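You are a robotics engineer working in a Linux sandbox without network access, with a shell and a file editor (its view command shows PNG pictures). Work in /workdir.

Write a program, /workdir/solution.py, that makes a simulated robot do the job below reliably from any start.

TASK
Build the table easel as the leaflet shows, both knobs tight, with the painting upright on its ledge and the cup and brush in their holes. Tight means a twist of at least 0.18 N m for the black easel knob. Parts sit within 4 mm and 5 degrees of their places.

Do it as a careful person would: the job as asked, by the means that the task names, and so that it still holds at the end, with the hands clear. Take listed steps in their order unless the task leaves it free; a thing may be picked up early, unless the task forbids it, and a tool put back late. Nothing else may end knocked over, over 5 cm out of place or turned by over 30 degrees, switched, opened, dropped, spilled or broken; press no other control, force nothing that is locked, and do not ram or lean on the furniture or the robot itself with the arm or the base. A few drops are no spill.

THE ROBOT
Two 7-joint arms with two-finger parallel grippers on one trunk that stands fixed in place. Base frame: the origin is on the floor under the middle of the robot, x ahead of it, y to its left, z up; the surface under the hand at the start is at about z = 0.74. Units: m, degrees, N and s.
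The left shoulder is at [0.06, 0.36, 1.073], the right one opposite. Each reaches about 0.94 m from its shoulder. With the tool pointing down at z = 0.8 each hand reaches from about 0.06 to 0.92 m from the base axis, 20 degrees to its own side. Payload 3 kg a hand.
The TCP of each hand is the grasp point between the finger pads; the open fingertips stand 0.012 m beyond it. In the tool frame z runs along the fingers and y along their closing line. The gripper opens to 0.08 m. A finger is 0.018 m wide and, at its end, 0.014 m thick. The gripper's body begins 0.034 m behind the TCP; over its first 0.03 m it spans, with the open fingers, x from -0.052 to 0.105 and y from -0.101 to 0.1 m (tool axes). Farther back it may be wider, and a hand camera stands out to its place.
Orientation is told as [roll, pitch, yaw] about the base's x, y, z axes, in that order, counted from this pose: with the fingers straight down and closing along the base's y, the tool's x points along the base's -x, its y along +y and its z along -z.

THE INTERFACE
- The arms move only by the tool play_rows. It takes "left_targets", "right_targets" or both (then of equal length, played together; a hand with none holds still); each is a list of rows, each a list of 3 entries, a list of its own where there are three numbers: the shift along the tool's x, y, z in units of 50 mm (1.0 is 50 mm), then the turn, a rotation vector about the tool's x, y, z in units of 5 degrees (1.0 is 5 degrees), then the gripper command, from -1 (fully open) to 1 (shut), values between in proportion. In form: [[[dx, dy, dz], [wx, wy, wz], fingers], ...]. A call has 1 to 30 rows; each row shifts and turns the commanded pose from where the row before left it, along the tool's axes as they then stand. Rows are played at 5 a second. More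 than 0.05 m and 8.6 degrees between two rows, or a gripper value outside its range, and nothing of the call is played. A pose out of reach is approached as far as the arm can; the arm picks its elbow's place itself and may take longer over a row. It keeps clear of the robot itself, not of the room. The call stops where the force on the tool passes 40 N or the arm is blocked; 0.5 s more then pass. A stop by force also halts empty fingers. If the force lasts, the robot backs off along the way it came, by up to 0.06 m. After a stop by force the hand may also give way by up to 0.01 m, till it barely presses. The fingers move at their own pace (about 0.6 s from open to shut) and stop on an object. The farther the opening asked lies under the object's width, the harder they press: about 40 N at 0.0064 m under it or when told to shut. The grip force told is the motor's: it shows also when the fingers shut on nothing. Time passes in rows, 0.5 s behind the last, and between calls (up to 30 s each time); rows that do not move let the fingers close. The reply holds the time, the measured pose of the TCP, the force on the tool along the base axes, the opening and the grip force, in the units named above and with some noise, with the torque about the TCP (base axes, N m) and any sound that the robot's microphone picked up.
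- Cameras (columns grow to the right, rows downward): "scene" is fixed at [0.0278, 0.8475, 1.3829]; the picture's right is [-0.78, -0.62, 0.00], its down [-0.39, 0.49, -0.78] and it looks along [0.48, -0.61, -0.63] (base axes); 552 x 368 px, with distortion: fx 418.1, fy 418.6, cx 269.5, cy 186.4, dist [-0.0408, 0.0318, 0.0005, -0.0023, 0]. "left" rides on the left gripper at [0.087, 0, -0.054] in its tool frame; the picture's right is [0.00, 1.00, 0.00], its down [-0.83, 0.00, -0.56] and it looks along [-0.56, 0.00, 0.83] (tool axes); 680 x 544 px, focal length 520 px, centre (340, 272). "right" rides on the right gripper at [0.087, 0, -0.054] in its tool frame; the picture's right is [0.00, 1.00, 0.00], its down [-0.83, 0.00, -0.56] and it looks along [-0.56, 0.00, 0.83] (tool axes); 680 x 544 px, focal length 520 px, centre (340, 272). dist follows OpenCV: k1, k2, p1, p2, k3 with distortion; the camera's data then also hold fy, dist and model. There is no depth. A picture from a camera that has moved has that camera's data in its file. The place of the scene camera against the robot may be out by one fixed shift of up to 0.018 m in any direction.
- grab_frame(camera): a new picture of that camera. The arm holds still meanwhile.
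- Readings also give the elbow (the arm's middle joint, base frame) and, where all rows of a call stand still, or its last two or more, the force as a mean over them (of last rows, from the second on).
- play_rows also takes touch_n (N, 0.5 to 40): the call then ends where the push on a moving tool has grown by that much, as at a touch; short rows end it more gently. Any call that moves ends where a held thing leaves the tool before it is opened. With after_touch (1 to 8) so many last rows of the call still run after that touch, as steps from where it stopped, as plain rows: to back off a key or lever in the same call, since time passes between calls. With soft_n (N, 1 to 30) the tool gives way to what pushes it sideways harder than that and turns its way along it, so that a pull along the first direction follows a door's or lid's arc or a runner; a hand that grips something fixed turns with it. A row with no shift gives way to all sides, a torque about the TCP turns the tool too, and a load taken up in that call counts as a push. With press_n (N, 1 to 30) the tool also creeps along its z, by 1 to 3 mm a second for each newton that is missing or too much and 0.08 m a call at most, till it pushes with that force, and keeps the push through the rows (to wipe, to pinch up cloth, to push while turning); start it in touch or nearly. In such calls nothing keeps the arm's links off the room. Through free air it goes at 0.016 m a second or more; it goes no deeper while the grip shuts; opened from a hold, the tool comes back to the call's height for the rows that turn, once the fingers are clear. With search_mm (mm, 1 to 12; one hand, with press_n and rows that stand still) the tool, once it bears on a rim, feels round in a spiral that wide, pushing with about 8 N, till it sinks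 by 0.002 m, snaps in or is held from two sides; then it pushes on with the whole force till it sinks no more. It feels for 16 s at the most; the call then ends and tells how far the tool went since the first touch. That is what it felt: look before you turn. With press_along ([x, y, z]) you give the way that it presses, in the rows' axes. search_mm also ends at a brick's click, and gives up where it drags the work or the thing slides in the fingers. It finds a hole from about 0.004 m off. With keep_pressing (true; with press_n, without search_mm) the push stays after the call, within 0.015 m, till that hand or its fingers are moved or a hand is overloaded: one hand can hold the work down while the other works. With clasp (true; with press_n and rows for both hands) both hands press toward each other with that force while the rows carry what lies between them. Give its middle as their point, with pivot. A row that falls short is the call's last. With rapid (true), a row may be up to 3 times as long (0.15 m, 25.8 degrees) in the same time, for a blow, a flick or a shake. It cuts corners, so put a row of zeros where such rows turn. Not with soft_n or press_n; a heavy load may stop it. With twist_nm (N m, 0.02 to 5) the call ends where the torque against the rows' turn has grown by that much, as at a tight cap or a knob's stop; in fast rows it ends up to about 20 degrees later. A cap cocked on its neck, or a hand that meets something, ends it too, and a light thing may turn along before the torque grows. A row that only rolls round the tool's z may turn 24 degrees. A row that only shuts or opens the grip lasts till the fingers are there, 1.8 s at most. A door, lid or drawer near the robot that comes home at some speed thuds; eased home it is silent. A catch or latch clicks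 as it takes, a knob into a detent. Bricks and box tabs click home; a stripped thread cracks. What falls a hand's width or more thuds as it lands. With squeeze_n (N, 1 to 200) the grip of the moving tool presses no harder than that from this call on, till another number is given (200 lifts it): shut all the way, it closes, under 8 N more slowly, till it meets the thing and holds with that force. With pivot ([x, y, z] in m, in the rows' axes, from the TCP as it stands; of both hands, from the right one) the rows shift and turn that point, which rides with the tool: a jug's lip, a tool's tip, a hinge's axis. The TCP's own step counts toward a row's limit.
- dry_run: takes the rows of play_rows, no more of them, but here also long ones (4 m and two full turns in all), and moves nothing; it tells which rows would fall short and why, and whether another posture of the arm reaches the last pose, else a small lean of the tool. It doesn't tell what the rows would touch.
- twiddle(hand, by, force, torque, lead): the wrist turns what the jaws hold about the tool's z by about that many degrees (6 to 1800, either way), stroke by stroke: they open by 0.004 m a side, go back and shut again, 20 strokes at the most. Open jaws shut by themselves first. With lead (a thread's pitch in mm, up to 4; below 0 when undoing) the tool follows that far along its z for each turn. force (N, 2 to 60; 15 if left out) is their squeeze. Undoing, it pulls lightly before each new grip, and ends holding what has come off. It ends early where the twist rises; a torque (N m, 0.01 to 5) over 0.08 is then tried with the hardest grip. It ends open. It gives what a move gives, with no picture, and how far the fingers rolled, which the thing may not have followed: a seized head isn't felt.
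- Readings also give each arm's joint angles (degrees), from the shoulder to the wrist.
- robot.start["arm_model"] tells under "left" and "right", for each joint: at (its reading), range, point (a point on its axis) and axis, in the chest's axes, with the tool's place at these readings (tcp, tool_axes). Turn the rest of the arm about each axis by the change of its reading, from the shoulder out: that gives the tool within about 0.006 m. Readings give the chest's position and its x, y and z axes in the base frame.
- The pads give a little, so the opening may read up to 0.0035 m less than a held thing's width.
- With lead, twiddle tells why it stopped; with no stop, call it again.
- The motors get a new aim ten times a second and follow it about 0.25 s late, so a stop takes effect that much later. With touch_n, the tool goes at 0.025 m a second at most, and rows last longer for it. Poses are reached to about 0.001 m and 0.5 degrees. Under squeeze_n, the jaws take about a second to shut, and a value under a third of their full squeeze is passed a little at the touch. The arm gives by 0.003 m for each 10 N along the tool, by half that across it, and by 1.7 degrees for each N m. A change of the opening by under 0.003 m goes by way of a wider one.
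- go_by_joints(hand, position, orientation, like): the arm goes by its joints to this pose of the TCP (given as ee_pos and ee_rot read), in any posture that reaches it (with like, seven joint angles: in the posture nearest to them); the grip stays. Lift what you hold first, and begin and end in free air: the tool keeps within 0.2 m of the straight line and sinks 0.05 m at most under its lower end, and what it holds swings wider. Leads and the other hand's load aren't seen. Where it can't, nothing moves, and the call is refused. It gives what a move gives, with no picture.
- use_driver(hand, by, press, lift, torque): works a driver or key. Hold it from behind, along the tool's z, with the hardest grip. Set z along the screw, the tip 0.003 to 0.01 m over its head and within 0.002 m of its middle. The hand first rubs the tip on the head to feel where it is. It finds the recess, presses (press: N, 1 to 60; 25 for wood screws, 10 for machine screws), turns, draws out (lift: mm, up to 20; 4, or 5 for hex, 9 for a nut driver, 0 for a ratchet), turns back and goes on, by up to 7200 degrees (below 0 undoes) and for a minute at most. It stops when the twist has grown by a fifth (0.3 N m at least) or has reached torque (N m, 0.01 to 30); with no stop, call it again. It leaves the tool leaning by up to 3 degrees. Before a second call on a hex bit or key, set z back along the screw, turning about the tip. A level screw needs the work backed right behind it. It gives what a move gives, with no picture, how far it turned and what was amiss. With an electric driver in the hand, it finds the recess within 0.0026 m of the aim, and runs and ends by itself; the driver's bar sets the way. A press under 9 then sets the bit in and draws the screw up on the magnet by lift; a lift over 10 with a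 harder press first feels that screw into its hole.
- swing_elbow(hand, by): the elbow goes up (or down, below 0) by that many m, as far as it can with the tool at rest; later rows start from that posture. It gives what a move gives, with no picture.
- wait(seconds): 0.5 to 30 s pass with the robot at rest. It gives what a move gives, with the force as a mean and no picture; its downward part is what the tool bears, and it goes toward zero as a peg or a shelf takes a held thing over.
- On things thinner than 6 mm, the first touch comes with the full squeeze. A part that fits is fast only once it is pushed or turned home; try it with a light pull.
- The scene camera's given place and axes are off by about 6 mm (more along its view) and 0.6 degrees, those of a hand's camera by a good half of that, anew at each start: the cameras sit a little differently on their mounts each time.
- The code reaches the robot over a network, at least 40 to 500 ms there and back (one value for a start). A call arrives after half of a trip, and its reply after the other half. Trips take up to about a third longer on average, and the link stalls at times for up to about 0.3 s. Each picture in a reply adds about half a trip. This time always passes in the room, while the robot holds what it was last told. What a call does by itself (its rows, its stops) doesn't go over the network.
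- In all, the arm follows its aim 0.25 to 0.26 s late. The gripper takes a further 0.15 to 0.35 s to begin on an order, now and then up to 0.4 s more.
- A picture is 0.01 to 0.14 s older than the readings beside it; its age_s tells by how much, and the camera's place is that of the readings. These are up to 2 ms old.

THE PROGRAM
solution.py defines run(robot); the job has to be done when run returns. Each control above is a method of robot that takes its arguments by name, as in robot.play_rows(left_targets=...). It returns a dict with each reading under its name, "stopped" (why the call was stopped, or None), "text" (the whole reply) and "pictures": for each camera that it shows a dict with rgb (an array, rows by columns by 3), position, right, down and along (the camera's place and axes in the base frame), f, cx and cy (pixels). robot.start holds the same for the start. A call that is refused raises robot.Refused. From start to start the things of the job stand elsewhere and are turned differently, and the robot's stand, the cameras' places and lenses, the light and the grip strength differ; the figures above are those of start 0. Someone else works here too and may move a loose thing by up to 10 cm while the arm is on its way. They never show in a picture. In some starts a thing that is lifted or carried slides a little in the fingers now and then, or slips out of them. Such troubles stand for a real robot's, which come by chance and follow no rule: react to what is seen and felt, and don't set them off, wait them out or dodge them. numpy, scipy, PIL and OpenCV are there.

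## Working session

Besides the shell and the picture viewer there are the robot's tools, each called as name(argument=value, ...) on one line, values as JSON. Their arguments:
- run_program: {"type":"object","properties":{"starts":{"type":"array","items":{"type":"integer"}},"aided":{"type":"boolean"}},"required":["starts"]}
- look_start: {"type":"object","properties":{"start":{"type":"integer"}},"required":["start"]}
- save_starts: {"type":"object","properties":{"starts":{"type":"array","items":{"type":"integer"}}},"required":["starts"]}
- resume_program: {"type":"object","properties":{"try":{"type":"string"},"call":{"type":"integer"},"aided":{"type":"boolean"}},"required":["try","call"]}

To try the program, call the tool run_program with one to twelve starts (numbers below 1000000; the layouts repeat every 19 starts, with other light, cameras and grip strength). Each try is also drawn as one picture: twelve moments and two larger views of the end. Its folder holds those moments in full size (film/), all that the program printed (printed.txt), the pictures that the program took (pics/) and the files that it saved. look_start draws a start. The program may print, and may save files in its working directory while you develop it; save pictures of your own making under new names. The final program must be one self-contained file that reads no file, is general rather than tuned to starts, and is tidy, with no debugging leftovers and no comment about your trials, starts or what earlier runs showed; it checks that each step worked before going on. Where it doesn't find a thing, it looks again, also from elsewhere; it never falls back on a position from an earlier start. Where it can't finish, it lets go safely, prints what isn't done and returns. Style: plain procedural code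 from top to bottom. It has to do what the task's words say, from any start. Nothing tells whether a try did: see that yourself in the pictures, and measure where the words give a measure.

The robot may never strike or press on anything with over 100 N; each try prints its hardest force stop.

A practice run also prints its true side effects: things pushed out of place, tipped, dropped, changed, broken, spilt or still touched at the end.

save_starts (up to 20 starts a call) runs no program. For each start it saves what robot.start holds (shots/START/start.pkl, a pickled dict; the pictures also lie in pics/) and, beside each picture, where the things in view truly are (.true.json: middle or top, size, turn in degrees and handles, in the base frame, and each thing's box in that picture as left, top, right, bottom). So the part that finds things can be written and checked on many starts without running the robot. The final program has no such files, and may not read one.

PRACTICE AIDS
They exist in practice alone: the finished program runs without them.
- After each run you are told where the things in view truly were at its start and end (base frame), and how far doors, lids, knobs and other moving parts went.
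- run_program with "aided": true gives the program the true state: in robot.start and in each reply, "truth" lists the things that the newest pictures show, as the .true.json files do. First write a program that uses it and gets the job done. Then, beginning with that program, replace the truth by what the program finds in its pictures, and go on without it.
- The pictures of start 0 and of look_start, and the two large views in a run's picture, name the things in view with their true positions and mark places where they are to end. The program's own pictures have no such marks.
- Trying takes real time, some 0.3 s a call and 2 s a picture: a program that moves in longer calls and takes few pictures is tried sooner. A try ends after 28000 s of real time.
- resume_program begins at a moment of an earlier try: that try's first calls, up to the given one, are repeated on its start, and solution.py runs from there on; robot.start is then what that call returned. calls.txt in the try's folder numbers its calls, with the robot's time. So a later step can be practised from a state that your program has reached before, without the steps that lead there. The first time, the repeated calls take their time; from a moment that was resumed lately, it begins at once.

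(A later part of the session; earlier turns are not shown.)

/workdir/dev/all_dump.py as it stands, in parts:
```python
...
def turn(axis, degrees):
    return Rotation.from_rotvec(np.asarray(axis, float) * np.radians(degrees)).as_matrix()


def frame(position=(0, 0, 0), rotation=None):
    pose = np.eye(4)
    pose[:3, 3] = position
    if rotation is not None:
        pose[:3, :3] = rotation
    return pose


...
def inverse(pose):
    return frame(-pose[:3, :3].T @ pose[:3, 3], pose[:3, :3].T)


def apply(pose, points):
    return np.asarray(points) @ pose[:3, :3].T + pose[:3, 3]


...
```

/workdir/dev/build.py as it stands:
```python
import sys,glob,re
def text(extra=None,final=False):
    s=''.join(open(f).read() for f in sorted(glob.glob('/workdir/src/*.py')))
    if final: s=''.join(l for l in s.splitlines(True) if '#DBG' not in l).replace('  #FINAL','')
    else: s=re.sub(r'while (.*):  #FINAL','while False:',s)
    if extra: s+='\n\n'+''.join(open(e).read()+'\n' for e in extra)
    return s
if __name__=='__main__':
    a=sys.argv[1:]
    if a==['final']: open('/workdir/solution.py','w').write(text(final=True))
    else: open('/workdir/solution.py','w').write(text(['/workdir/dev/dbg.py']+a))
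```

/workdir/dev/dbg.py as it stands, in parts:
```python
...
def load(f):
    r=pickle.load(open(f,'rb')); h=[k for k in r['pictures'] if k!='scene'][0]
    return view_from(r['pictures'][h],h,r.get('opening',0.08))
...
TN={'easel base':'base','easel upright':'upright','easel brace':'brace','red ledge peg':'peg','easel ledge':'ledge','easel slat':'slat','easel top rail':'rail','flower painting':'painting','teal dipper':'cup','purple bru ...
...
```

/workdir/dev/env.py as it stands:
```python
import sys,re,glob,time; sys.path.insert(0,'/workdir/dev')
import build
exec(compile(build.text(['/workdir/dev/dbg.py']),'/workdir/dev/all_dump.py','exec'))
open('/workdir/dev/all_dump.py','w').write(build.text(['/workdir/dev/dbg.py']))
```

```bash
cd /workdir/dev; for s in 24 30; do echo "--- $s"; awk '/done rail placed/{p=1} /GAVE UP knob/{p=0} p' ../runs/044_start$s/dev.txt | grep -v -E "^    (view|anchor|stroke|RESYNC)" | sed -E 's/ cpu=.*//; s/  +/ /g' | cut -c1-175 | head -48; done
```

```text
--- 24
== call 832 done rail placed t=1388
 look_at knob 1 0.86 [ 0.23 0.4 -0.29 1.42 -2.32 -0.03]
 plan 1.7 knob 1 right [ 0. 0. 15. 180. 0. 180.] drop 0
 last look 0.92 [-0.76 -0.66 1.88]
 pick knob 1 width 27.0 [-0.08 0.05 0.2 0.06 0.28 -0.06] dz 0.0 3.0
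 stud 0.80 [-0.22 -0.57 0.28 -0.39 -0.21 -0.51]
 load knob 1 0.70 [-1.42 0.69 -0.97 -0.35 -1.88 0.01] [0.35 0.07 0.25 0.33 0.49 0.01]
 stud [0. 0.] [-88.21 22.76 222.65 -0.29 0.42 80.31] F [-0.12 -0.27 -0.3 ] T [0.01 0.04 0.02] w27.0 STOP
== call 868 caught t=1440
 twiddle 282.0 the twist at the wrist rose to the torque asked for F [-0.02 0.45 -0.2 ] T [ 0.02 0.02 -0.01] w42.2 STOP
 twiddle 8.0 the twist at the wrist rose to the torque asked for F [-0.19 0.31 0.6 ] T [ 0.01 -0. 0.01] w42.0 STOP
 TRUE knob left [ -37.71 -566.29 -216. ] yaw -49.0 tilt 0 base err [-1.03 0.8 -0.48]
 seat 1.9 mm 0.4 deg 0.91 0.91 [-1.58 -0.83 0.57 0.12 -0.33 -0. ]
== call 890 done knob left t=1545
 look_at knob 2 0.90 [-0.33 1.52 0.57 6.89 6.36 0.03]
 plan 2.7 knob 2 right [ 0. 0. 15. 180. 0. 0.] relay drop 0
 last look 0.84 [-0.6 -1.56 2.22]
 pick knob 2 width 27.0 [-0.38 0.35 0.04 0.09 -0.3 -0.08] dz 0.3 3.25
 put_down knob 2 [-0.15 0.17 -0.06 0.1 0.2 0.22]
== call 918 relay knob right t=1588
 look_at knob 2 0.81 [-0.36 -0.8 -0.25 1.85 -2.54 -0.03]
 plan 1.0 knob 2 left [ 0. 0. 15. 180. 0. 0.] drop 0
 last look 0.85 [-0.14 -2.47 1.27]
 pick knob 2 width 26.8 [ 0.46 -0.04 0.68 0.04 0.08 0.49] dz -0.2 1.75
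 stud 0.70 [ 0.61 -0.09 0.31 -0.23 -0.29 0.7 ]
 load knob 2 0.71 [ 0.32 0.11 -1.04 -0.54 -3.29 0.01] [0.33 0.07 0.23 0.31 0.44 0.01]
 stud [0. 0.] [ 87.16 21.59 222.32 0.52 -0.01 79.43] F [0.51 0.87 1.2 ] T [ 0.02 0.08 -0.02] w26.8 STOP
 stud [0. 1.2] [ 88.64 22.67 222.22 0.52 -0.01 79.43] F [-0.2 0.53 -0.2 ] T [0.01 0.02 0.01] w26.8 STOP
 stud [ 0. -1.2] [ 87.36 19.63 223.42 0.52 -0.01 79.43] F [-0.37 1.6 -0.2 ] T [-0. 0. 0.03] w26.8 STOP
 stud [1.04 0.6 ] [ 88.25 22.55 222.52 0.52 -0.11 79.43] F [ 0.6 -0.38 -0.3 ] T [0.04 0.01 0.02] w26.7 STOP
 stud [-1.04 -0.6 ] [ 85.69 21.49 223.32 0.52 -0.01 79.43] F [-0.22 -0.23 0.4 ] T [-0.01 0.04 0.01] w26.7 STOP
 stud [ 1.04 -0.6 ] [ 89.7 20.65 222.42 0.52 -0.01 79.43] F [-0.84 -0.16 -0.4 ] T [-0.05 0.01 0.01] w26.7 STOP
 stud [-1.04 0.6 ] [ 86.42 22.15 223.32 0.52 -0.01 79.43] F [ 0.31 -0.03 0.4 ] T [-0.01 0.02 -0. ] w26.7 STOP
 stud [2.2 0. ] [ 89.7 21.86 223.62 0.52 -0.01 79.43] F [-1.6 -0.37 -0.6 ] T [0.03 0.03 0.04] w26.7 STOP
 stud [-2.2 0. ] [ 84.37 21.99 223.42 0.52 -0.01 79.43] F [ 0.72 -0.11 0.5 ] T [ 0.02 0. -0.03] w26.7 STOP
 stud [1.1 1.91] [ 88.87 23.89 222.32 0.52 -0.01 79.43] F [ 0.07 -0.8 0.2 ] T [-0. -0.03 -0.03] w26.7 STOP
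 stud [-1.1 -1.91] [ 85.37 19.11 223.42 0.52 -0.01 79.43] F [ 0.41 -0.3 -0.6 ] T [-0.04 -0.02 -0. ] w26.7 STOP
 stud [-1.1 1.91] [ 86.4 25.23 223.42 0.52 -0.01 79.43] F [ 0.15 -0.4 -0.6 ] T [-0.01 0. -0. ] w26.7 STOP
 stud [ 1.1 -1.91] [ 87.85 18.53 223.62 0.52 -0.01 79.43] F [0.26 0.32 0.6 ] T [-0.01 0.02 0.01] w26.7 STOP
knob right: the knob does not catch on its stud
== call 1031 trouble t=1742
 stud 0.59 [ 0.62 -0.1 0.19 -0.18 -0.57 0.7 ]
 load knob 2 0.75 [-0.27 -0.08 -0.1 -0.09 -1.07 0. ] [0.33 0.07 0.23 0.32 0.41 0.01]
 stud [0. 0.] [ 88.62 20.99 222.5 0.53 -0.23 80.25] F [-0.09 0.04 -0.6 ] T [-0.05 0. -0.01] w26.7 STOP
 stud [0. 1.2] [ 88.4 22.19 222.4 0.53 -0.23 80.25] F [ 0.43 -0.75 0.8 ] T [-0. -0.03 0.01] w26.7 STOP
 stud [ 0. -1.2] [ 87.92 19.45 223.4 0.53 -0.23 80.25] F [-0.11 0.71 -0.2 ] T [-0. 0.01 -0. ] w26.7 STOP
 stud [1.04 0.6 ] [ 89.69 21.17 222.4 0.53 -0.23 80.25] F [ 0.32 -0.26 -0.2 ] T [ 0.02 -0.01 0.03] w26.7 STOP
 stud [-1.04 -0.6 ] [ 87.26 20.41 223.6 0.53 -0.23 80.25] F [-0.46 -0.78 0.4 ] T [-0.01 0.02 -0.03] w26.7 STOP
--- 30
== call 786 done rail placed t=1238
 look_at knob 1 0.84 [ 0.4 -0.31 1.17 -2.33 1.9 -0.01]
 plan 0.1 knob 1 right [ 0. 0. 15. 180. 0. 0.] drop 0
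 last look 0.08 [ 1.04 0.48 -0.55]
knob left: the knob is not where it was
== call 797 trouble t=1252
 find knob 1 0.86 [ 326.27 27.91 740.11 -0.28 -1.17 -179.97] [([0.331, -0.031, 0.747], -160.0, 0)]
 look_at knob 1 0.85 [ 1.32 -0.32 0.7 0.44 -1.78 0.02]
 plan 0.6 knob 1 right [ 0. 0. 15. 180. 0. 180.] drop 0
 last look 0.81 [0.09 1.88 1.16]
 pick knob 1 width 26.8 [ 1.1 -0.17 0.17 0.02 -0.24 -0.27] dz 0.4 3.5
 stud 0.59 [ 0.04 0.14 0.83 -0.02 -0.38 -0.27]
 load knob 1 0.87 [ 0.03 -0.06 0.4 0.13 1.62 0. ] [0.28 0.06 0.2 0.27 0.28 0.01]
 stud [0. 0.] [-88.25 22.21 222.19 0.44 -0.01 -99.92] F [-0.2 0.3 -1.1] T [0.03 0.05 0.06] w26.8 STOP
== call 848 caught t=1345
 twiddle 282.0 the twist at the wrist rose to the torque asked for F [-0.3 0.1 -0. ] T [-0.01 -0.01 -0.02] w41.7 STOP
 twiddle 2.0 the twist at the wrist rose to the torque asked for F [0. 0.4 0.1] T [-0.01 -0.01 -0. ] w41.7 STOP
 TRUE knob left [ 213. -182. -216.] yaw -70.00000000000001 tilt 0 base err [ 1.48 -0.37 0.25]
 seat 2.4 mm 0.5 deg 0.92 0.92 [ 1.45 -3.09 -0.74 0.51 0.11 -0. ]
== call 873 done knob left t=1448
 look_at knob 2 0.69 [ 0.75 1.18 1.33 0.59 1.27 -0.05]
 plan 0.8 knob 2 left [ 0. 0. 15. 180. 0. 0.] drop 0
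 last look 0.76 [-0.46 0.84 0.54]
 pick knob 2 width 27.0 [ 0.17 -0.05 -0.36 0.07 -0. -0.25] dz 0.3 3.25
 stud 0.78 [ 0.31 0.19 -0.12 -0. 0.36 -0.31]
 load knob 2 0.77 [-1.55 -0.49 1.11 -0.27 2.23 -0. ] [0.33 0.06 0.23 0.31 0.3 0.01]
 stud [0. 0.] [ 85.1 22.03 222.24 0.11 0.05 130.04] F [-0.4 0.6 0.5] T [-0. -0.03 0. ] w27.0 STOP
 stud [0. 1.2] [ 84.2 23.44 222.24 0.11 0.05 130.04] F [-0.1 0. -0.5] T [ 0.01 -0.02 0. ] w27.0 STOP
 stud [ 0. -1.2] [ 86.49 20.03 223.05 0.11 0.05 130.04] F [-0.1 -0.2 0.6] T [ 0.01 0.03 -0. ] w27.0 STOP
 stud [1.04 0.6 ] [ 86.46 24.19 222.25 0.31 0.05 130.03] F [-1.9 0.21 -2. ] T [-0.07 0.04 -0.01] w27.0 STOP
 stud [-1.04 -0.6 ] [ 84.47 20.17 223.24 -0.19 0.15 130.05] F [ 0.6 -0.5 -0.1] T [-0.03 0.01 0.02] w26.6 STOP
 stud [ 1.04 -0.6 ] [ 86.68 21.86 222.15 -0.19 0.15 130.05] F [-2.1 0.11 -2.1 ] T [ 0.02 0.04 -0. ] w26.6 STOP
 stud [-1.04 0.6 ] [ 82.87 21.07 223.04 -0.19 0.15 130.05] F [-0.3 0.3 0.1] T [ 0.01 -0.04 0.03] w26.6 STOP
 stud [2.2 0. ] [ 86.66 22.74 222.35 -0.09 0.15 130.05] F [-1.9 -1.19 -2. ] T [-0.03 0.06 -0. ] w26.6 STOP
 stud [-2.2 0. ] [ 83.86 18.77 223.15 -0.19 0.15 130.05] F [-0.1 -0.1 -0.5] T [0.01 0.03 0.03] w26.6 STOP
 stud [1.1 1.91] [ 85.49 24.56 223.14 -0.19 0.15 130.05] F [-0.1 -0.5 0.7] T [-0.01 0. 0.03] w26.6 STOP
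 stud [-1.1 -1.91] [ 84.76 18.47 223.25 -0.19 0.15 130.05] F [ 0.1 -0.1 0.3] T [ 0.01 -0.02 -0.02] w26.6 STOP
 stud [-1.1 1.91] [ 82.18 22.18 223.24 -0.19 0.15 130.05] F [-0. -0.3 0.3] T [ 0.01 0.02 -0.05] w26.6 STOP
 stud [ 1.1 -1.91] [ 88.57 20.55 223.45 -0.19 0.15 130.05] F [ 0.3 -0.4 0.1] T [-0.01 -0.02 -0.01] w26.6 STOP
knob right: the knob does not catch on its stud
== call 985 trouble t=1595
 stud 0.66 [ 0.32 0.19 1.2 0.1 -0.03 -0.31]
 load knob 2 0.82 [-1.32 -0.36 0.37 0.21 -0.39 -0. ] [0.35 0.07 0.25 0.29 0.3 0.01]
 stud [0. 0.] [ 86.3 22.82 223.01 -0.18 -0.14 -129.65] F [-0.5 0.8 0.3] T [-0.03 0.02 0.02] w26.6 STOP
 stud [0. 1.2] [ 85.68 20.8 223.01 -0.18 -0.24 -129.65] F [-0.3 -0.3 1.1] T [-0.01 -0.03 0.02] w26.6 STOP
 stud [ 0. -1.2] [ 88.21 22.81 221.91 -0.18 -0.14 -129.65] F [0.01 1.3 0.2 ] T [ 0.04 0.04 -0.02] w26.6 STOP
 stud [1.04 0.6 ] [ 83. 22.93 223.11 -0.18 -0.14 -129.65] F [ 0.4 0.4 -0.2] T [-0.02 -0.01 0.01] w26.6 STOP
 stud [-1.04 -0.6 ] [ 89.18 21.78 222.81 -0.18 -0.24 -129.65] F [-0.6 0.1 -0.4] T [-0. 0. 0.03] w26.6 STOP
```

```bash
cd /workdir/dev; cat > kn.py <<'EOF'
import sys,re
run=sys.argv[1]; a,b=map(int,sys.argv[2:4])
L=open(f'/workdir/runs/{run}/log.txt').read().split('\n'); T=open(f'/workdir/runs/{run}/texts.txt').read()
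for i,l in enumerate(L):
    m=re.match(r'(\d+) (\w+) (.*)',l)
    if m and a<=int(m[1])<=b and m[2]!='dry':
        t=T.split('## %s\n'%m[1])[1].split('\n## ')[0]
        extra=[x[:110] for x in t.split('\n') if 'mean' in x and m[2]=='wait' or 'sound' in x or 'hear' in x]
        nx=L[i+1] if L[i+1].startswith('    ') else ''
        print(m[1],re.sub(r"_targets'|'",'',m[3].split('->')[0]) if m[2]=='play_rows' else m[2],'STOP' if 'stopped' in m[3] else '',re.sub(r' +',' ',nx.split(' q[')[0]),*extra)
EOF
python3 kn.py 044_start24 856 868; echo; python3 kn.py 044_start24 944 968; for s in 22 24 25 30 31 34; do echo $s $(grep -E "plan .* knob" ../runs/044_start$s/dev.txt | grep -v relay | awk '{print $4,$5}'); done
```

```text
856 {right: 10}    right [439.9 129. 994.2] [0.2, 0.4, 104.5] F[0.5, 0.1, 0.6] T[0.03, 0.02, 0.01] w27.0 g37
857 grab_frame  
858 wait   left_mean force: [0.07, 0.13, -0.08] right_mean force: [-0.07, 0.04, -0.07]
859 {right: 3}    right [444.2 128.1 979.5] [-0.7, 2.3, 104.7] F[0.6, -0.1, 0.3] T[0.01, 0.0, 0.02] w27.0 g37
860 {right: 1}    right [444.1 128.1 980.9] [-0.7, 2.3, 104.7] F[0.3, 0.1, -1.0] T[0.0, -0.04, -0.03] w27.0 g37
861 {right: 11, touch_n: 2}  STOP  right [443.9 127.9 976.8] [-0.6, 2.3, 104.7] F[0.0, -0.3, -0.3] T[-0.01, 0.04, 0.02] w27.0 g37
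862 {right: 4}    right [444.1 128.9 979.4] [-0.5, 2.3, 104.7] F[-0.3, -0.6, -2.9] T[-0.05, 0.05, -0.03] w27.0 g37
863 wait   left_mean force: [0.0, -0.01, -0.04] right_mean force: [-0.27, -0.17, -2.54]
864 {right: 8, touch_n: 3}    right [443.8 128.6 977. ] [-0.6, 2.3, 104.7] F[-0.1, -0.2, 1.5] T[0.02, 0.04, 0.01] w27.0 g37
865 {right: 1}    right [444. 127.7 975.4] [-0.6, 2.3, 104.7] F[0.3, -1.0, 0.1] T[0.01, 0.02, -0.03] w31.8 g0
866 {right: 1}    right [443.9 127.8 975.5] [-0.6, 2.3, 104.7] F[0.1, 0.9, -0.3] T[-0.01, -0.02, 0.01] w41.9 g0
867 {right: 1}    right [443.9 127.8 975.4] [-0.6, 2.3, 104.7] F[0.0, 0.5, -0.5] T[0.0, -0.03, 0.0] w41.9 g0
868 {right: 2}    right [443. 129.9 979. ] [-0.1, 0.0, 104.7] F[-0.2, 0.2, 0.1] T[0.01, -0.02, -0.01] w41.9 g0

944 grab_frame  
945 wait   left_mean force: [0.18, -0.28, -0.14] right_mean force: [-0.02, -0.02, 0.03]
946 {left: 3}    left [601.2 200.7 980. ] [-1.1, 3.3, -76.1] F[0.9, 0.6, -0.2] T[0.02, -0.02, 0.0] w26.8 g37
947 {left: 1}    left [602.6 200.2 980. ] [-1.1, 3.3, -76.1] F[-0.2, 0.7, 0.0] T[-0.03, 0.03, 0.03] w26.8 g37
948 {left: 1}    left [602.1 201.1 980.2] [-1.1, 3.3, -76.1] F[-0.3, 0.2, 0.0] T[0.0, 0.04, -0.02] w26.8 g37
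949 {left: 1}    left [603.2 201.5 980. ] [-1.1, 3.3, -76.1] F[0.1, -0.4, -0.9] T[-0.01, 0.0, 0.01] w26.8 g37
950 {left: 1}    left [602.4 200.5 980. ] [-1.1, 3.3, -76.1] F[-0.2, 0.2, -0.3] T[0.0, -0.01, 0.03] w26.8 g37
951 {left: 11, touch_n: 2}  STOP  left [602.3 200.9 976.2] [-1.1, 3.3, -76.1] F[0.1, 1.0, 1.2] T[-0.01, 0.08, -0.02] w26.8 g37
952 {left: 4}    left [603.2 200.9 980.4] [-1.1, 3.3, -76.1] F[-0.1, 0.5, 0.1] T[-0.01, -0.02, -0.02] w26.8 g37
953 wait   left_mean force: [0.16, 0.2, 0.11] right_mean force: [-0.08, -0.23, 0.02]
954 {left: 1}    left [602.5 201.9 980.2] [-1.1, 3.3, -76.1] F[0.2, 0.4, 0.3] T[0.0, 0.02, 0.0] w26.8 g36
955 {left: 1}    left [601.6 203. 980.1] [-1.1, 3.3, -76.1] F[0.3, 0.4, -0.7] T[0.02, -0.04, 0.01] w26.8 g37
956 {left: 1}    left [602.4 201.6 980.1] [-1.1, 3.3, -76.1] F[0.0, 0.0, 0.2] T[0.03, -0.01, -0.01] w26.8 g36
957 {left: 1}    left [602.6 203.2 980.3] [-1.1, 3.3, -76.1] F[0.7, -0.7, 0.3] T[0.01, 0.0, 0.02] w26.8 g37
958 {left: 1}    left [602.1 201.8 980. ] [-1.1, 3.3, -76.1] F[-0.1, 0.3, -0.3] T[0.01, -0.02, 0.02] w26.8 g36
959 {left: 11, touch_n: 2}  STOP  left [603.2 202.5 976.1] [-1.1, 3.3, -76.1] F[-0.4, 0.4, -0.2] T[0.0, 0.02, 0.01] w26.8 g36
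960 {left: 4}    left [602.8 202.7 980.6] [-1.1, 3.3, -76.1] F[0.8, -0.2, 0.9] T[-0.01, -0.02, 0.01] w26.8 g37
961 wait   left_mean force: [0.12, -0.11, -0.07] right_mean force: [-0.23, 0.23, 0.26]
962 {left: 1}    left [603.4 199.4 981.2] [-1.1, 3.3, -76.1] F[-0.1, 0.5, -0.8] T[0.0, 0.0, 0.01] w26.8 g37
963 {left: 1}    left [602.3 198.4 979.9] [-1.1, 3.3, -76.1] F[-0.2, -0.2, 0.8] T[-0.03, 0.02, 0.0] w26.8 g37
964 {left: 1}    left [603.2 199.2 980. ] [-1.1, 3.3, -76.1] F[-0.5, 0.1, -1.1] T[0.0, -0.01, 0.02] w26.8 g37
965 {left: 11, touch_n: 2}  STOP  left [603.3 199.2 977.3] [-1.1, 3.3, -76.1] F[-1.0, 1.3, -0.2] T[0.0, 0.0, 0.03] w26.8 g37
966 {left: 4}    left [603.2 199.2 980.8] [-1.1, 3.3, -76.1] F[-0.4, -0.1, -0.1] T[-0.02, -0.03, -0.01] w26.8 g37
967 wait   left_mean force: [-0.02, 0.09, -0.24] right_mean force: [-0.01, 0.14, -0.05]
968 {left: 1}    left [603.9 201.5 979.9] [-1.1, 3.3, -76.1] F[-0.1, 1.5, -0.2] T[0.03, -0.01, 0.01] w26.8 g37
22 1 left 2 right 2 right
24 1 right 2 left
25 1 right 2 left
30 1 right 1 right 2 left
31 2 left 1 right
34 2 left 1 right
```

```bash
cd /workdir/dev; for s in 22 24 25 30 31 34; do echo "--- $s"; python3 kn.py 044_start$s 700 1500 | awk '/touch_n: 2}/{t=$0} /wait/{ if (match($0,/left_mean force: \[[^]]*\] right_mean force: \[[^]]*\]/)) { s=substr($0,RSTART,RLENGTH); gsub(/[a-z_:\[\],]/," ",s); split(s,a," "); if (a[3]<-0.6||a[6]<-0.6) {print t; print prev; print $0}} } {prev=$0}' | cut -c1-170; done; grep -E "^    stud \[|load knob|caught|trouble" ../runs/044_start34/dev.txt | tail -24 | sed -E 's/  +/ /g' | cut -c1-130
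```

```text
--- 22
1063 {left: 11, touch_n: 2}  STOP  left [500.8 326.1 976.1] [0.0, -0.2, 11.1] F[-0.8, 0.7, -1.7] T[-0.02, -0.06, -0.02] w26.1 g33
1064 {left: 4}    left [500.4 325.4 979.3] [0.0, -0.2, 11.1] F[0.3, 0.4, -3.3] T[0.02, -0.11, -0.01] w26.0 g33
1065 wait   left_mean force: [0.38, 0.08, -2.33] right_mean force: [0.08, -0.18, -0.1]
1256 {right: 11, touch_n: 2}  STOP  right [516.8 153.1 982.1] [-0.3, -0.6, 120.7] F[0.3, -0.3, 0.6] T[0.01, 0.06, 0.0] w26.0 g32
1257 {right: 4}    right [516. 153.1 984.5] [-0.3, -0.5, 120.7] F[-0.3, 0.2, -2.8] T[0.0, 0.04, -0.01] w26.0 g32
1258 wait   left_mean force: [-0.03, 0.18, -0.12] right_mean force: [0.11, 0.02, -2.4]
--- 24
861 {right: 11, touch_n: 2}  STOP  right [443.9 127.9 976.8] [-0.6, 2.3, 104.7] F[0.0, -0.3, -0.3] T[-0.01, 0.04, 0.02] w27.0 g37
862 {right: 4}    right [444.1 128.9 979.4] [-0.5, 2.3, 104.7] F[-0.3, -0.6, -2.9] T[-0.05, 0.05, -0.03] w27.0 g37
863 wait   left_mean force: [0.0, -0.01, -0.04] right_mean force: [-0.27, -0.17, -2.54]
--- 25
850 {right: 11, touch_n: 2}  STOP  right [511.2 221. 977.1] [0.0, 2.9, 172.8] F[0.2, 0.3, -0.6] T[-0.01, -0.02, -0.03] w26.9 g43
851 {right: 4}    right [510.7 221.1 978.2] [-0.1, 3.0, 172.8] F[0.3, 0.4, -2.4] T[0.03, -0.11, -0.05] w26.9 g43
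852 wait   left_mean force: [0.14, -0.12, -0.14] right_mean force: [0.22, 0.23, -2.01]
923 {left: 11, touch_n: 2}  STOP  left [522.3 47.3 978.4] [-0.5, 1.2, -81.9] F[0.6, -1.0, -0.5] T[-0.02, -0.01, 0.02] w26.7 g43
924 {left: 4}    left [523.2 47.7 981. ] [-0.5, 1.2, -81.9] F[-0.5, -0.6, -1.8] T[-0.05, 0.02, 0.02] w26.7 g43
925 wait   left_mean force: [-0.02, 0.14, -2.14] right_mean force: [0.16, 0.02, -0.04]
--- 30
841 {right: 11, touch_n: 2}  STOP  right [513.3 182.2 977.7] [0.5, -1.6, 170.1] F[0.3, 0.2, -1.1] T[0.05, -0.03, 0.06] w26.8 g39
842 {right: 4}    right [514.6 182. 981.4] [0.5, -1.7, 170.0] F[-0.7, 0.0, -2.2] T[0.08, 0.06, 0.0] w26.8 g39
843 wait   left_mean force: [-0.02, -0.2, 0.04] right_mean force: [-0.51, 0.36, -1.99]
--- 31
892 {left: 11, touch_n: 2}  STOP  left [543.6 282.3 978.2] [-0.3, 2.3, -16.4] F[0.0, -0.2, -0.8] T[0.0, -0.01, -0.02] w26.4 g33
893 {left: 4}    left [543.3 282.7 980.9] [-0.3, 2.3, -16.4] F[0.1, 1.3, -3.2] T[-0.01, -0.01, -0.01] w26.4 g32
894 wait   left_mean force: [-0.07, -0.19, -2.3] right_mean force: [-0.16, 0.13, -0.04]
--- 34
857 {left: 11, touch_n: 2}  STOP  left [603.3 233.7 978. ] [-0.2, -0.2, 5.8] F[0.1, -0.7, -0.6] T[-0.02, -0.03, 0.02] w26.3 g41
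858 {left: 4}    left [602.9 233.9 980.6] [-0.2, -0.2, 5.8] F[-1.1, 0.0, -2.3] T[-0.02, -0.02, -0.01] w26.3 g41
859 wait   left_mean force: [0.06, -0.09, -2.35] right_mean force: [-0.12, 0.12, -0.04]
1107 {right: 11, touch_n: 2}  STOP  right [562.1 65.4 977.2] [0.9, -1.6, 155.9] F[0.5, 0.0, -0.4] T[0.0, -0.01, 0.06] w26.2 g41
1108 {right: 4}    right [562.1 65.1 979.4] [0.9, -1.6, 155.9] F[0.2, 0.1, -2.2] T[0.02, 0.03, -0.02] w26.2 g41
1109 wait   left_mean force: [0.0, 0.11, -0.07] right_mean force: [-0.14, 0.24, -1.63]
== call 990 trouble t=1812 cpu=161 real=1872 rss=273
 load knob 1 0.79 [-0.17 -0.38 0.4 0.28 0.08 -0. ] [0.35 0.06 0.26 0.31 0.36 0.01]
 stud [0. 0.] [ 85.86 23.71 223.11 0.2 -0.62 -100.22] F [-0.87 -0.21 -0.5 ] T [ 0.05 0.15 -0.03] w26.2 STOP
 stud [0. 1.2] [ 86.07 25.18 224.2 0.4 -0.62 -100.22] F [0.68 0.16 0.6 ] T [ 0.02 0.03 -0.01] w26.2 STOP
 stud [ 0. -1.2] [ 85.64 22.13 222.81 0.2 -0.52 -100.22] F [-1.62 1.15 0.1 ] T [0.06 0.08 0. ] w26.2 STOP
 stud [1.04 0.6 ] [ 87.04 25.41 224. 0.4 -0.62 -100.22] F [-0.27 -0.17 0.7 ] T [ 0.02 0.06 -0. ] w26.2 STOP
 stud [-1.04 -0.6 ] [ 84.53 23.47 223. 0.4 -0.62 -100.22] F [-0.58 -0.14 -0.8 ] T [-0. 0.01 -0.03] w26.2 STOP
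 stud [ 1.04 -0.6 ] [ 86.53 22.73 224.31 0.3 -0.62 -100.22] F [-1.26 -0.31 -1. ] T [ 0.01 -0.01 0. ] w26.2 STOP
 stud [-1.04 0.6 ] [ 84.19 24.39 223. 0.4 -0.72 -100.22] F [-0.2 -0.87 -0.1 ] T [-0.04 -0.04 -0. ] w26.2 STOP
 stud [2.2 0. ] [ 88.04 23.8 223.9 0.4 -0.62 -100.22] F [-0.61 -0.46 0.9 ] T [ 0. -0.01 -0.04] w26.2 STOP
 stud [-2.2 0. ] [ 83.1 24.32 222.79 0.5 -0.72 -100.22] F [ 0.66 0.67 -0.8 ] T [-0.04 -0.04 -0.01] w26.2 STOP
 stud [1.1 1.91] [ 88.05 26.67 224.21 0.2 -0.32 -100.22] F [ 0.92 -0.4 0.1 ] T [ 0.01 0. -0.02] w26.2 STOP
 stud [-1.1 -1.91] [ 84.21 21.66 223.12 0.1 -0.22 -100.22] F [0.47 1.04 0.5 ] T [ 0.03 -0. 0. ] w26.2 STOP
 stud [-1.1 1.91] [ 83.79 26.88 224.11 0.2 -0.32 -100.22] F [1.53 0.47 1.3 ] T [ 0. -0. -0.01] w26.2 STOP
 stud [ 1.1 -1.91] [ 86.72 20.6 224.12 0.1 -0.32 -100.22] F [0.39 0.09 0.4 ] T [ 0. -0.02 0.01] w26.2 STOP
== call 1077 trouble t=1931 cpu=161 real=2012 rss=273
 load knob 1 0.75 [-0.33 -0.3 0.01 0.18 0.23 0. ] [0.33 0.06 0.24 0.3 0.34 0.01]
 stud [0. 0.] [ 83.17 23.2 223.08 0.83 -0.29 -100.51] F [-0. 0. 0.7] T [-0.01 0.11 0.02] w26.2 STOP
 stud [0. 1.2] [ 83.66 25.78 224.07 1.13 -0.19 -100.5 ] F [ 0.55 -0.17 1.2 ] T [0.01 0.01 0. ] w26.2 STOP
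 stud [ 0. -1.2] [ 83.19 21.57 223.08 0.93 -0.19 -100.5 ] F [-1.69 0.62 -1.6 ] T [ 0.1 0.1 -0.04] w26.2 STOP
 stud [1.04 0.6 ] [ 85.01 24.46 224.17 1.13 -0.19 -100.5 ] F [-0.02 0.51 -0.4 ] T [ 0.01 0.03 -0.01] w26.2 STOP
 stud [-1.04 -0.6 ] [ 81.69 22.42 223.16 1.13 -0.19 -100.5 ] F [-0.12 0.49 -0.4 ] T [0.01 0. 0.06] w26.2 STOP
== call 1114 caught t=1983 cpu=162 real=2077 rss=273
== call 1226 trouble t=2237 cpu=174 real=2378 rss=273
```

```bash
cd /workdir/dev; show(){ awk -v a="$2" '$0~a{p=1} p' ../runs/044_start$1/dev.txt | grep -v -E "^    (anchor|stroke|RESYNC)" | sed -E 's/ cpu=.*//; s/  +/ /g; s/ T \[[^]]*\]//' | cut -c1-165 | head -$3; }; show 28 "done peg left" 48; echo; show 19 "done peg left" 32
```

```text
== call 431 done peg left t=886
 view 68 55 doubt 0.63
 view 69 54 doubt 0.40
 look_at peg 2 0.93 [ 0.27 -0.01 -1.11 0. 0.7 0.08]
 plan 4.7 peg 2 left [ 8.7 0. -12. 180. 90. 0. ] relay drop 0
 last look 0.91 [ 0.24 -0.72 -0.55]
 pick peg 2 width 19.6 [-0.22 -0.21 0.35 0.1 0.06 0.2 ] dz -1.3 2.25
 pick peg 2 width 12.7 [-0.9 0.39 -1.56 0.1 0.06 0.2 ] dz -1.3 2.25
 put_down peg 2 [ 1.6 -1.06 1.69 -0.1 0.1 0.3 ]
== call 463 relay peg right t=952
 view 71 56 doubt 0.63
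 view 72 55 doubt 0.41
 look_at peg 2 0.97 [-1.89 0.16 -1.59 0. -0.18 0.59]
 plan 2.9 peg 2 left [ 10. 0. -16.6 0. -70. 0. ] drop 0
 last look 0.95 [-0.84 0.23 -1.83]
 pick peg 2 width 12.6 [-0.52 0.02 0.08 0.13 -0.08 0.18] dz -1.4 1.25
 view 74 9 doubt 1.92
 view 75 8 doubt 1.82
 view 76 7 doubt 1.82
 refit upright right 0.93 [ 0.08 0.17 -0. 0.34 0.37 -0.64]
 slide 0 0 0.00
 slide 0 0.008 0.00
 slide 7 0 0.00
 slide 7 0.008 0.00
 slide -7 0 0.00
 slide -7 0.008 0.00
 slide 14 0 0.00
 slide 14 0.008 0.00
 slide -14 0 0.00
 slide -14 0.008 0.51
 slide 22 0 0.00
 slide 22 0.008 0.00
 slide -22 0 1.00
 load peg 2 1.00 [ 3.69 0.9 1.54 -0.01 -19.16 -0.01] [1.61 1.06 1.22 0.4 1.88 0.4 ]
 hop [0. 0.] [111.1 21.06 61.39 91.46 -60.08 -91.69] F [ 0.74 0.86 -0.2 ] w12.6 STOP
 slide [111. 21.05 62.99 91.46 -60.08 -91.69] F [ 1.29 0.2 -0.9 ] w12.6 STOP
 slide [110.9 21.04 62.49 91.46 -60.08 -91.69] F [1.73 0.94 0.9 ] w12.6 STOP
 slide [110.81 20.94 62.59 91.46 -60.08 -91.69] F [ 1.82 1.14 -0.3 ] w12.6 STOP
 home [110.81 20.94 62.59 91.46 -60.08 -91.69] F [ 1.82 1.14 -0.3 ] w12.6 STOP
 pushed 5 [110.38 21.47 62.1 91.4 -60.01 -91.79] F [5.9 0.25 0.8 ] w12.6 
 pushed 5 [110.57 21.55 62. 91.4 -60.01 -91.69] F [ 4.23 -0.28 0.9 ] w12.6 
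peg right: the peg does not go in
== call 506 trouble t=1027
 view 77 3 doubt 2.56
 view 78 2 doubt 1.79
 view 79 1 doubt 1.79
 refit upright right 0.97 [-0.11 0.5 0. 0.42 0.45 -0.32]
 load peg 2 0.83 [ 1.53 -1.14 -5.15 0.05 6.89 -0.07] [0.85 1.37 1.41 0.4 2.26 0.4 ]

== call 345 done peg left t=619
 view 61 54 doubt 0.65
 view 62 53 doubt 0.41
 look_at peg 1 0.90 [ 0.03 -0.14 0.84 0. -0.28 -0.38]
 plan 4.6 peg 1 right [ 8.7 0. -12. 0. -90. 0. ] relay drop 0
 last look 0.94 [-0.29 1.37 -0.68]
 pick peg 1 width 12.4 [ 0.37 1.01 -0.65 0.31 0.17 -0.22] dz 0.8 4.75
 put_down peg 1 [ 0.3 0.1 -1.6 0.3 -0.3 -0.22]
== call 378 relay peg right t=674
 view 64 34 doubt 0.63
 view 65 33 doubt 0.41
 look_at peg 1 0.84 [-1.96 0.89 0.66 0. -2.8 -0.04]
 plan 2.5 peg 1 left [ 10. 0. -16.6 0. -70. 0. ] drop 0
 last look 0.93 [ 1.3 0.01 -2.91]
 pick peg 1 width 12.7 [-0.58 -0.08 0.3 0.01 -0.2 -0.04] dz 0.4 2.5
 view 67 7 doubt 2.08
 view 68 6 doubt 1.86
 view 69 5 doubt 1.86
 refit upright right 0.86 [-1.35 0.61 -0. 0.27 0.32 0.44]
 load peg 1 0.91 [-1.14 -0.51 -3.28 0.01 1.13 -0.01] [0.92 1.26 1.16 0.4 1.64 0.4 ]
 hop [0. 0.] [115.2 21.32 62.58 90.83 -59.66 -90.33] F [ 0.4 -0.01 -0.6 ] w12.7 STOP
 hop [0. 1.2] [115.42 22.81 61.48 90.83 -59.66 -90.33] F [ 0.51 0.39 -0.8 ] w12.7 STOP
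 hop [ 0. -1.2] [115.39 20.82 61.78 90.83 -59.66 -90.33] F [ 0.49 -0.41 0.2 ] w12.7 STOP
 hop [1.04 0.6 ] [115.12 22.52 61.68 90.83 -59.66 -90.33] F [ 0.61 0.59 -1.1 ] w12.7 STOP
 hop [-1.04 -0.6 ] [115.21 22.02 63.98 90.83 -59.66 -90.33] F [ 1. -0.32 0. ] w12.7 STOP
 hop [ 1.04 -0.6 ] [115.2 21.52 60.88 90.83 -59.66 -90.33] F [ 0.3 -0.1 -0.1] w12.7 STOP
 hop [-1.04 0.6 ] [115.12 22.72 63.08 90.83 -59.66 -90.33] F [ 0.21 0.6 -0.1 ] w12.7 STOP
 hop [2.2 0. ] [115.21 21.92 60.48 90.83 -59.66 -90.33] F [ 1.18 -1.02 -0.1 ] w12.7 STOP
 hop [-2.2 0. ] [115.21 22.12 64.38 90.83 -59.66 -90.33] F [ 0.3 -0.31 -0.4 ] w12.7 STOP
 hop [1.1 1.91] [115.34 23.82 61.28 90.83 -59.66 -90.33] F [ 0.8 -0.11 0.2 ] w12.7 STOP
 hop [-1.1 -1.91] [115.18 20.02 63.88 90.83 -59.66 -90.33] F [0.92 1.39 0.3 ] w12.7 STOP
 hop [-1.1 1.91] [115.14 23.52 63.78 90.83 -59.66 -90.33] F [ 0.5 -0.11 -0.2 ] w12.7 STOP
```

```bash
cd /workdir/dev; export OMP_NUM_THREADS=1 OPENBLAS_NUM_THREADS=1; cat > t_hist.py <<'EOF'
from env import *
run=sys.argv[1]; kinds=sys.argv[2:]
labels={int(m[1]):m[2] for m in re.finditer(r'== call (\d+) (.*) t=',open(f'../runs/{run}/dev.txt').read())}
B=None
for f in sorted(glob.glob(f'../runs/{run}/c*.pkl')):
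    d,n,_,_=pickle.load(open(f,'rb')); tr=d['read'].get('truth') or []; tr=tr['things'] if isinstance(tr,dict) else tr
    b=[t for t in tr if t['name']=='easel base']
    if b: B=frame(np.array(b[0]['centre'])-0.013*Z,turn(Z,b[0]['yaw']))
    out=['%s %s t%d'%(TN[t['name']][:3],(apply(inverse(B),t['centre'])*1000).round().astype(int),t['tilt']) for t in tr if TN.get(t['name']) in kinds and B is not None and np.abs(apply(inverse(B),t['centre'])[:2]).max()<0.135]
    if out: print(n,labels.get(n,'')[:20],'t=%.0f'%d['read']['clock'],*out)
EOF
for s in 34 25 22; do echo "-- $s"; python3 t_hist.py 044_start$s peg ledge; done; tail -c 1500 ../runs/044_start34/printed.txt; ls ../runs/044_start34 | grep -v -E "^[vfc][0-9]"
```

```text
-- 34
353 done peg left t=678 peg [-96  21  62] t92
380 relay peg right t=728 peg [  76 -127    7] t90 peg [-96  21  62] t92
431 done peg right t=821 peg [99 22 61] t93 peg [-96  21  62] t92
484 done ledge placed t=913 peg [99 22 61] t93 peg [-96  22  61] t93 led [ 1  9 85] t3
539 done slat low t=1007 peg [98 22 61] t94 peg [-96  22  61] t93 led [ 1  9 84] t3
565 relay slat middle t=1059 peg [98 22 61] t93 peg [-96  22  61] t91 led [ 2 10 85] t3
625 done slat middle t=1172 peg [100  22  61] t94 peg [-96  22  61] t93 led [ 2 10 84] t3
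653 relay slat high t=1227 peg [100  22  61] t94 peg [-96  22  61] t93 led [ 2 10 84] t3
710 done slat high t=1316 peg [100  22  61] t94 peg [-96  22  61] t93 led [ 2 10 84] t3
798 done rail placed t=1448 peg [101  22  61] t94 peg [-97  22  61] t93 led [ 1  9 84] t3
825 relay knob left t=1500 peg [101  22  61] t94 peg [-97  22  61] t93 led [ 1  9 84] t3
865 caught t=1564 peg [101  22  61] t95 peg [-97  22  61] t93 led [ 1  9 84] t3
887 done knob left t=1665 peg [103  22  61] t95 peg [-99  21  61] t94 led [ 1  9 84] t3
990 trouble t=1812 peg [107  22  60] t98 peg [-100   21   61] t94 led [ 1  9 84] t3
1077 trouble t=1931 peg [111  22  53] t121 peg [-102   22   61] t95 led [ 1  9 82] t3
1114 caught t=1983 peg [-103   22   61] t95 led [ 1  9 79] t4
1139 done knob right t=2089 peg [-109   22   58] t103 led [ 1  9 78] t3
1179 done painting placed t=2154 peg [-110   23   58] t105 led [ 1  9 78] t3
1226 trouble t=2237 peg [-110   23   57] t106 led [ 0  9 78] t3
1276 done brush placed t=2319 peg [-110   23   57] t106 led [ 0  9 78] t3
1322 done cup placed t=2388 peg [-110   23   56] t110 led [ 0  9 78] t3
-- 25
367 done peg left t=728 peg [-96  21  62] t93
414 done peg right t=827 peg [-96  21  62] t93 peg [96 22 62] t93
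523 trouble t=982 peg [-96  21  62] t93 peg [96 22 62] t93 led [ -2   6 231] t2
603 done ledge placed t=1103 peg [-96  21  61] t93 peg [97 22 61] t93 led [-1  9 85] t3
662 done slat low t=1213 peg [-96  21  61] t93 peg [97 22 61] t93 led [-1  9 84] t3
692 relay slat middle t=1284 peg [-96  21  61] t93 peg [97 22 61] t93 led [-1  9 84] t3
752 done slat middle t=1394 peg [-97  21  61] t93 peg [97 23 61] t93 led [-1  9 84] t3
758 trouble t=1405 peg [-97  21  61] t93 peg [97 23 61] t93 led [-1  9 84] t3
824 done rail placed t=1526 peg [-97  22  61] t93 peg [97 23 61] t94 led [-1  9 84] t3
857 caught t=1586 peg [-97  21  61] t93 peg [98 23 61] t94 led [-1  9 84] t3
882 done knob left t=1697 peg [-98  22  61] t93 peg [99 22 61] t94 led [-1  9 84] t3
930 caught t=1788 peg [-98  22  61] t93 peg [99 22 61] t94 led [-1  9 84] t3
952 done knob right t=1897 peg [-100   21   61] t94 peg [100  22  61] t94 led [-1  9 84] t2
999 done painting placed t=1989 peg [-100   22   61] t94 peg [100  22  61] t94 led [-1  9 84] t2
1050 done brush placed t=2086 peg [-100   22   61] t94 peg [100  22  61] t94 led [-1  9 84] t3
1096 done cup placed t=2173 peg [-101   24   61] t94 peg [100  22  61] t94 led [ 0 10 84] t3
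-- 22
604 done peg left t=1072 peg [-96  23  62] t93
632 relay peg right t=1127 peg [-96  23  62] t93
686 done peg right t=1216 peg [97 21 62] t93 peg [-96  23  62] t93
743 done ledge placed t=1315 peg [97 21 61] t93 peg [-97  23  61] t93 led [ 0  9 85] t3
798 done slat low t=1405 peg [97 22 61] t93 peg [-97  23  61] t93 led [ 0  9 85] t3
828 relay slat middle t=1456 peg [97 22 61] t93 peg [-97  23  61] t93 led [ 0  9 85] t3
885 done slat middle t=1550 peg [97 22 61] t93 peg [-97  22  61] t93 led [ 0  9 84] t3
938 done slat high t=1635 peg [97 22 61] t93 peg [-97  22  61] t93 led [ 0  9 84] t3
999 done rail placed t=1726 peg [98 22 61] t94 peg [-97  22  61] t93 led [ 0  9 84] t3
1030 relay knob left t=1782 peg [98 22 61] t94 peg [-97  22  61] t93 led [ 0  9 84] t3
1071 caught t=1850 peg [98 22 61] t94 peg [-97  22  61] t93 led [ 1  9 84] t3
1096 done knob left t=1952 peg [100  22  61] t94 peg [-98  21  61] t93 led [ 0  9 84] t3
1115 trouble t=1987 peg [100  22  61] t94 peg [-98  21  61] t93 led [ 0  9 84] t3
1263 caught t=2171 peg [102  22  61] t95 peg [-101   22   61] t94 led [ 0  9 84] t3
1288 done knob right t=2280 peg [104  22  61] t96 peg [-104   22   61] t96 led [ 1  9 84] t3
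1338 done painting placed t=2347 peg [104  22  60] t96 peg [-104   22   60] t96 led [ 0  9 84] t3
1385 done brush placed t=2418 peg [105  22  60] t97 peg [-105   22   60] t97 led [ 0  9 84] t3
1438 done cup placed t=2505 peg [106  22  60] t98 peg [-106   22   60] t98 led [ 0  9 83] t3
The easel is built.
calls.txt
dev.txt
film
film.png
log.txt
pics
printed.txt
solution.py
survey.txt
texts.txt
```

```bash
cd /workdir/dev; cat > show.sh <<'EOF'
#!/bin/bash
# show.sh RUN pattern lines [width]
awk -v a="$2" '$0~a{p=1} p' /workdir/runs/$1/dev.txt | grep -v -E "^    (${5:-anchor|stroke|RESYNC|view})" | sed -E 's/ cpu=.*//; s/  +/ /g; s/ T \[[^]]*\]//' | cut -c1-${4:-150} | head -$3
EOF
chmod +x show.sh; ./show.sh 044_start29 "done slat high" 26; python3 t_hist.py 044_start29 upright rail | tail -5; ./show.sh 044_start25 "done peg right" 38;  python3 t_hist.py 044_start25 upright | head -8
```

```text
== call 800 done slat high t=1366
 look_at rail 0.82 [ 0.12 0.77 0.14 -1.58 -0.16 -0.08]
 plan 0.1 rail left [-20. 0. 15. 180. 0. 180.] drop 0
 last look 0.97 [ 0.07 -0.02 -0.5 ]
 pick rail width 27.0 [ 0.3 0.22 0.45 -0.09 -0.05 0.26] dz 0.6 2.75
 refit upright left 0.99 [-1.26 -1.25 -0. -0.06 -0.59 -0. ]
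 refit upright right 0.76 [ 1.22 -1.14 0. -0.39 0.23 1.24]
 load rail 0.87 [ 4.11 -0.27 -0.23 -0.27 -0.63 -0.72] [0.2 0.19 0.09 0.21 0.05 0.1 ]
 hop [0. 0.] [ -3.27 22.05 226.43 0.36 -2.41 0.25] F [ 0.09 -0.11 0.8 ] w27.0 STOP
 hop [0. 1.2] [ -4.64 22.43 226.13 0.36 -2.41 0.25] F [-0.27 0.52 -0.7 ] w27.0 STOP
 hop [ 0. -1.2] [ -3.98 20.29 226.13 0.36 -2.41 0.25] F [-0.16 -0.99 -0.7 ] w27.0 STOP
 hop [1.04 0.6 ] [ -2.42 21.19 226.13 0.36 -2.41 0.25] F [0.13 0.49 0.1 ] w27.0 STOP
 hop [-1.04 -0.6 ] [ -3.89 20.48 226.2 0.36 -2.31 0.25] F [-1.28 0.28 -0.1 ] w27.0 STOP
 hop [ 1.04 -0.6 ] [ -2.95 20.63 225.93 0.36 -2.41 0.25] F [-0.52 -0.27 0.1 ] w27.0 STOP
 hop [-1.04 0.6 ] [ -4.44 22.42 226.03 0.36 -2.41 0.25] F [ 0.28 -0.42 -0.5 ] w27.0 STOP
 hop [2.2 0. ] [ -2.04 22.47 225.83 0.36 -2.41 0.25] F [-0.29 0.12 -0.2 ] w27.0 STOP
 hop [-2.2 0. ] [ -5.32 21.17 226.13 0.36 -2.41 0.25] F [ 0.31 0.08 -0.1 ] w27.0 STOP
 hop [1.1 1.91] [ -3.1 23.14 225.63 0.36 -2.41 0.25] F [ 0.39 -0.12 0.3 ] w27.0 STOP
 hop [-1.1 -1.91] [ -4.94 19.35 226.03 0.36 -2.41 0.25] F [-0.71 -0.06 0.4 ] w27.0 STOP
 hop [-1.1 1.91] [ -4.66 23.74 225.93 0.36 -2.41 0.25] F [ 0.22 0.29 -0.1 ] w27.0 STOP
 hop [ 1.1 -1.91] [ -1.84 19.55 225.9 0.36 -2.31 0.25] F [-0.57 0.44 0.5 ] w27.0 STOP
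rail placed: the rail does not go in
== call 912 trouble t=1496
 refit upright left 0.98 [-1.1 -1.53 -0. -0.17 -0.74 0.27]
 refit upright right 0.98 [ 1.37 -1.19 0. -0.45 0.18 1.22]
 load rail 0.94 [-2.73 -0.05 0.61 -0.66 0.24 0.34] [0.14 0.17 0.09 0.2 0.06 0.1 ]
742 relay slat high t=1270 upr [-85  22 115] t0 upr [ 88  22 115] t1
800 done slat high t=1366 upr [-86  22 115] t0 upr [ 87  22 115] t1
912 trouble t=1496 upr [-87  22 115] t1 upr [ 87  22 115] t1 rai [  2  21 239] t2
1017 trouble t=1613 upr [-87  22 115] t1 upr [ 86  22 115] t1 rai [  1  21 239] t2
1118 trouble t=1725 upr [-88  22 115] t2 upr [ 85  22 115] t0 rai [ -1  20 239] t2
== call 414 done peg right t=827
 look_at ledge 0.95 [-0.08 0.65 -1.07 -0.65 -0.18 -0.03]
 plan 3.5 ledge left [ 0. -43. 26.5 180. 0. 180. ] drop 0
 last look 0.93 [ 0.08 -0.63 -0.15]
 pick ledge width 5.7 [ 0.56 0.5 0.02 0.09 -0.06 0.15] dz 0.0 0.0
 refit upright left 0.99 [-0.85 0.7 0. -0.13 -0.15 -0.93]
 refit upright right 0.98 [-0.79 0.11 0. 0.23 -0.11 -0.09]
 load ledge 0.94 [ 1.25 0.92 -1.72 1.17 0.68 -0.18] [0.12 0.12 0.09 0.08 0.05 0.06]
 hop [0. 0.] [ -1.73 22.49 209.05 -0.03 -2.31 -0.13] F [-0.03 -0.5 -1.9 ] w5.7 STOP
 hop [0. 1.2] [ -1.48 24.18 209.05 -0.03 -2.41 -0.13] F [ 0.57 -0.54 -1.6 ] w5.7 STOP
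 hop [ 0. -1.2] [ -1.54 21.53 208.58 -0.13 -2.21 -0.13] F [ 0.62 0.26 -0.1 ] w5.7 STOP
 hop [1.04 0.6 ] [ -0.33 23.55 209.63 0.07 -2.61 -0.13] F [-0.09 0.11 -0.9 ] w5.7 STOP
 hop [-1.04 -0.6 ] [ -2.09 22.61 209.06 0.37 -2.61 -0.42] F [ 0.47 -0.53 -0.6 ] w5.7 STOP
 hop [ 1.04 -0.6 ] [ -0.11 22.19 209.26 -0.03 -2.41 -0.13] F [-0.42 -0.27 -1.7 ] w5.7 STOP
 hop [-1.04 0.6 ] [ -2.83 23.37 208.55 -0.03 -2.41 -0.13] F [-0.31 -0.18 -2. ] w5.7 STOP
 hop [2.2 0. ] [ 0.42 23.29 208.53 0.07 -2.31 -0.13] F [-1.09 0.17 -0.7 ] w5.7 STOP
 hop [-2.2 0. ] [ -3.86 22.94 208.75 -0.03 -2.41 -0.13] F [ 0.05 0.7 -1.6 ] w5.7 STOP
 hop [1.1 1.91] [ -0.46 25.06 208.43 0.07 -2.31 -0.13] F [ 0.25 -0.82 -1.1 ] w5.7 STOP
 hop [-1.1 -1.91] [ -2.54 20.25 208.65 -0.03 -2.41 -0.13] F [-0.77 0.45 -1.5 ] w5.7 STOP
 hop [-1.1 1.91] [ -2.39 24.69 208.43 0.07 -2.31 -0.13] F [-0.24 -0.59 -1.1 ] w5.7 STOP
 hop [ 1.1 -1.91] [ 0.12 21.07 208.46 -0.03 -2.41 -0.13] F [ 0.48 -0.33 -1.8 ] w5.7 STOP
ledge placed: the ledge does not go in
== call 523 trouble t=982
 refit upright left 0.98 [-1. 0.67 0. -0.09 -0.17 -1.18]
 refit upright right 0.99 [-0.73 0.16 0. 0.25 -0.12 -0.13]
 load ledge 0.96 [-0.07 -0.36 -0.32 -0.39 0.73 -0.07] [0.12 0.11 0.09 0.08 0.04 0.06]
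 hop [0. 0.] [ -1.23 22.89 209.58 0.25 -2.58 -0.13] F [ 0.32 0.28 -1.2 ] w5.7 STOP
 hop [0. 1.2] [ -2.18 24.87 209.73 0.05 -2.58 -0.13] F [-0.2 -0.09 -2. ] w5.7 STOP
 hop [ 0. -1.2] [ -1. 21.69 209.48 -0.15 -2.48 -0.03] F [-0.03 -0.4 0. ] w5.7 STOP
 hop [1.04 0.6 ] [ -0.61 23.71 209.51 0.15 -2.48 -0.13] F [-0.13 1.01 -1.3 ] w5.7 STOP
 hop [-1.04 -0.6 ] [ -2.19 22.26 209.03 0.06 -2.28 -0.13] F [ 0.9 -0.06 -1. ] w5.7 STOP
 hop [ 1.04 -0.6 ] [ -1.13 22.39 209.23 0.06 -2.38 -0.13] F [ 0.1 -0.01 -1.6 ] w5.7 STOP
 hop [-1.04 0.6 ] [ -2.25 23.57 209.23 0.06 -2.38 -0.13] F [ 0.74 0.55 -1.3 ] w5.7 STOP
 hop [2.2 0. ] [ 1.15 24.54 202.23 0.06 -2.38 -0.03] F [ 0.5 -0.03 -1.3 ] w5.7 
 hop [0. 0.] [ 2.01 22.67 194.63 0.06 -2.38 -0.13] F [-0.91 -0.14 -1.6 ] w5.7 
 slide [-1.66 24.88 71.73 0.06 -0.28 -0.13] F [ 0.6 -0.04 -2.2 ] w5.7 
 home [ 0.04 22.59 70.06 0.36 -0.18 -0.13] F [ 1.17 1.02 -0.6 ] w5.7 STOP
 TRUE ledge placed [-0.53 -0.46 -1. ] yaw 0.0 tilt 3 base err [-1.44 -0.71 0.2 ]
91 done upright left t=196 upr [-84  22 114] t0
118 relay upright right t=258 upr [-84  22 114] t0
165 done upright right t=358 upr [-84  22 114] t0 upr [ 85  22 114] t0
191 relay brace left t=405 upr [-84  22 114] t0 upr [ 85  22 114] t0
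240 done brace left t=495 upr [-85  22 114] t0 upr [ 85  22 114] t0
267 relay brace right t=547 upr [-85  22 114] t0 upr [ 85  22 114] t0
319 done brace right t=639 upr [-85  21 114] t0 upr [ 85  22 114] t0
367 done peg left t=728 upr [-85  21 114] t0 upr [ 85  22 114] t0
```

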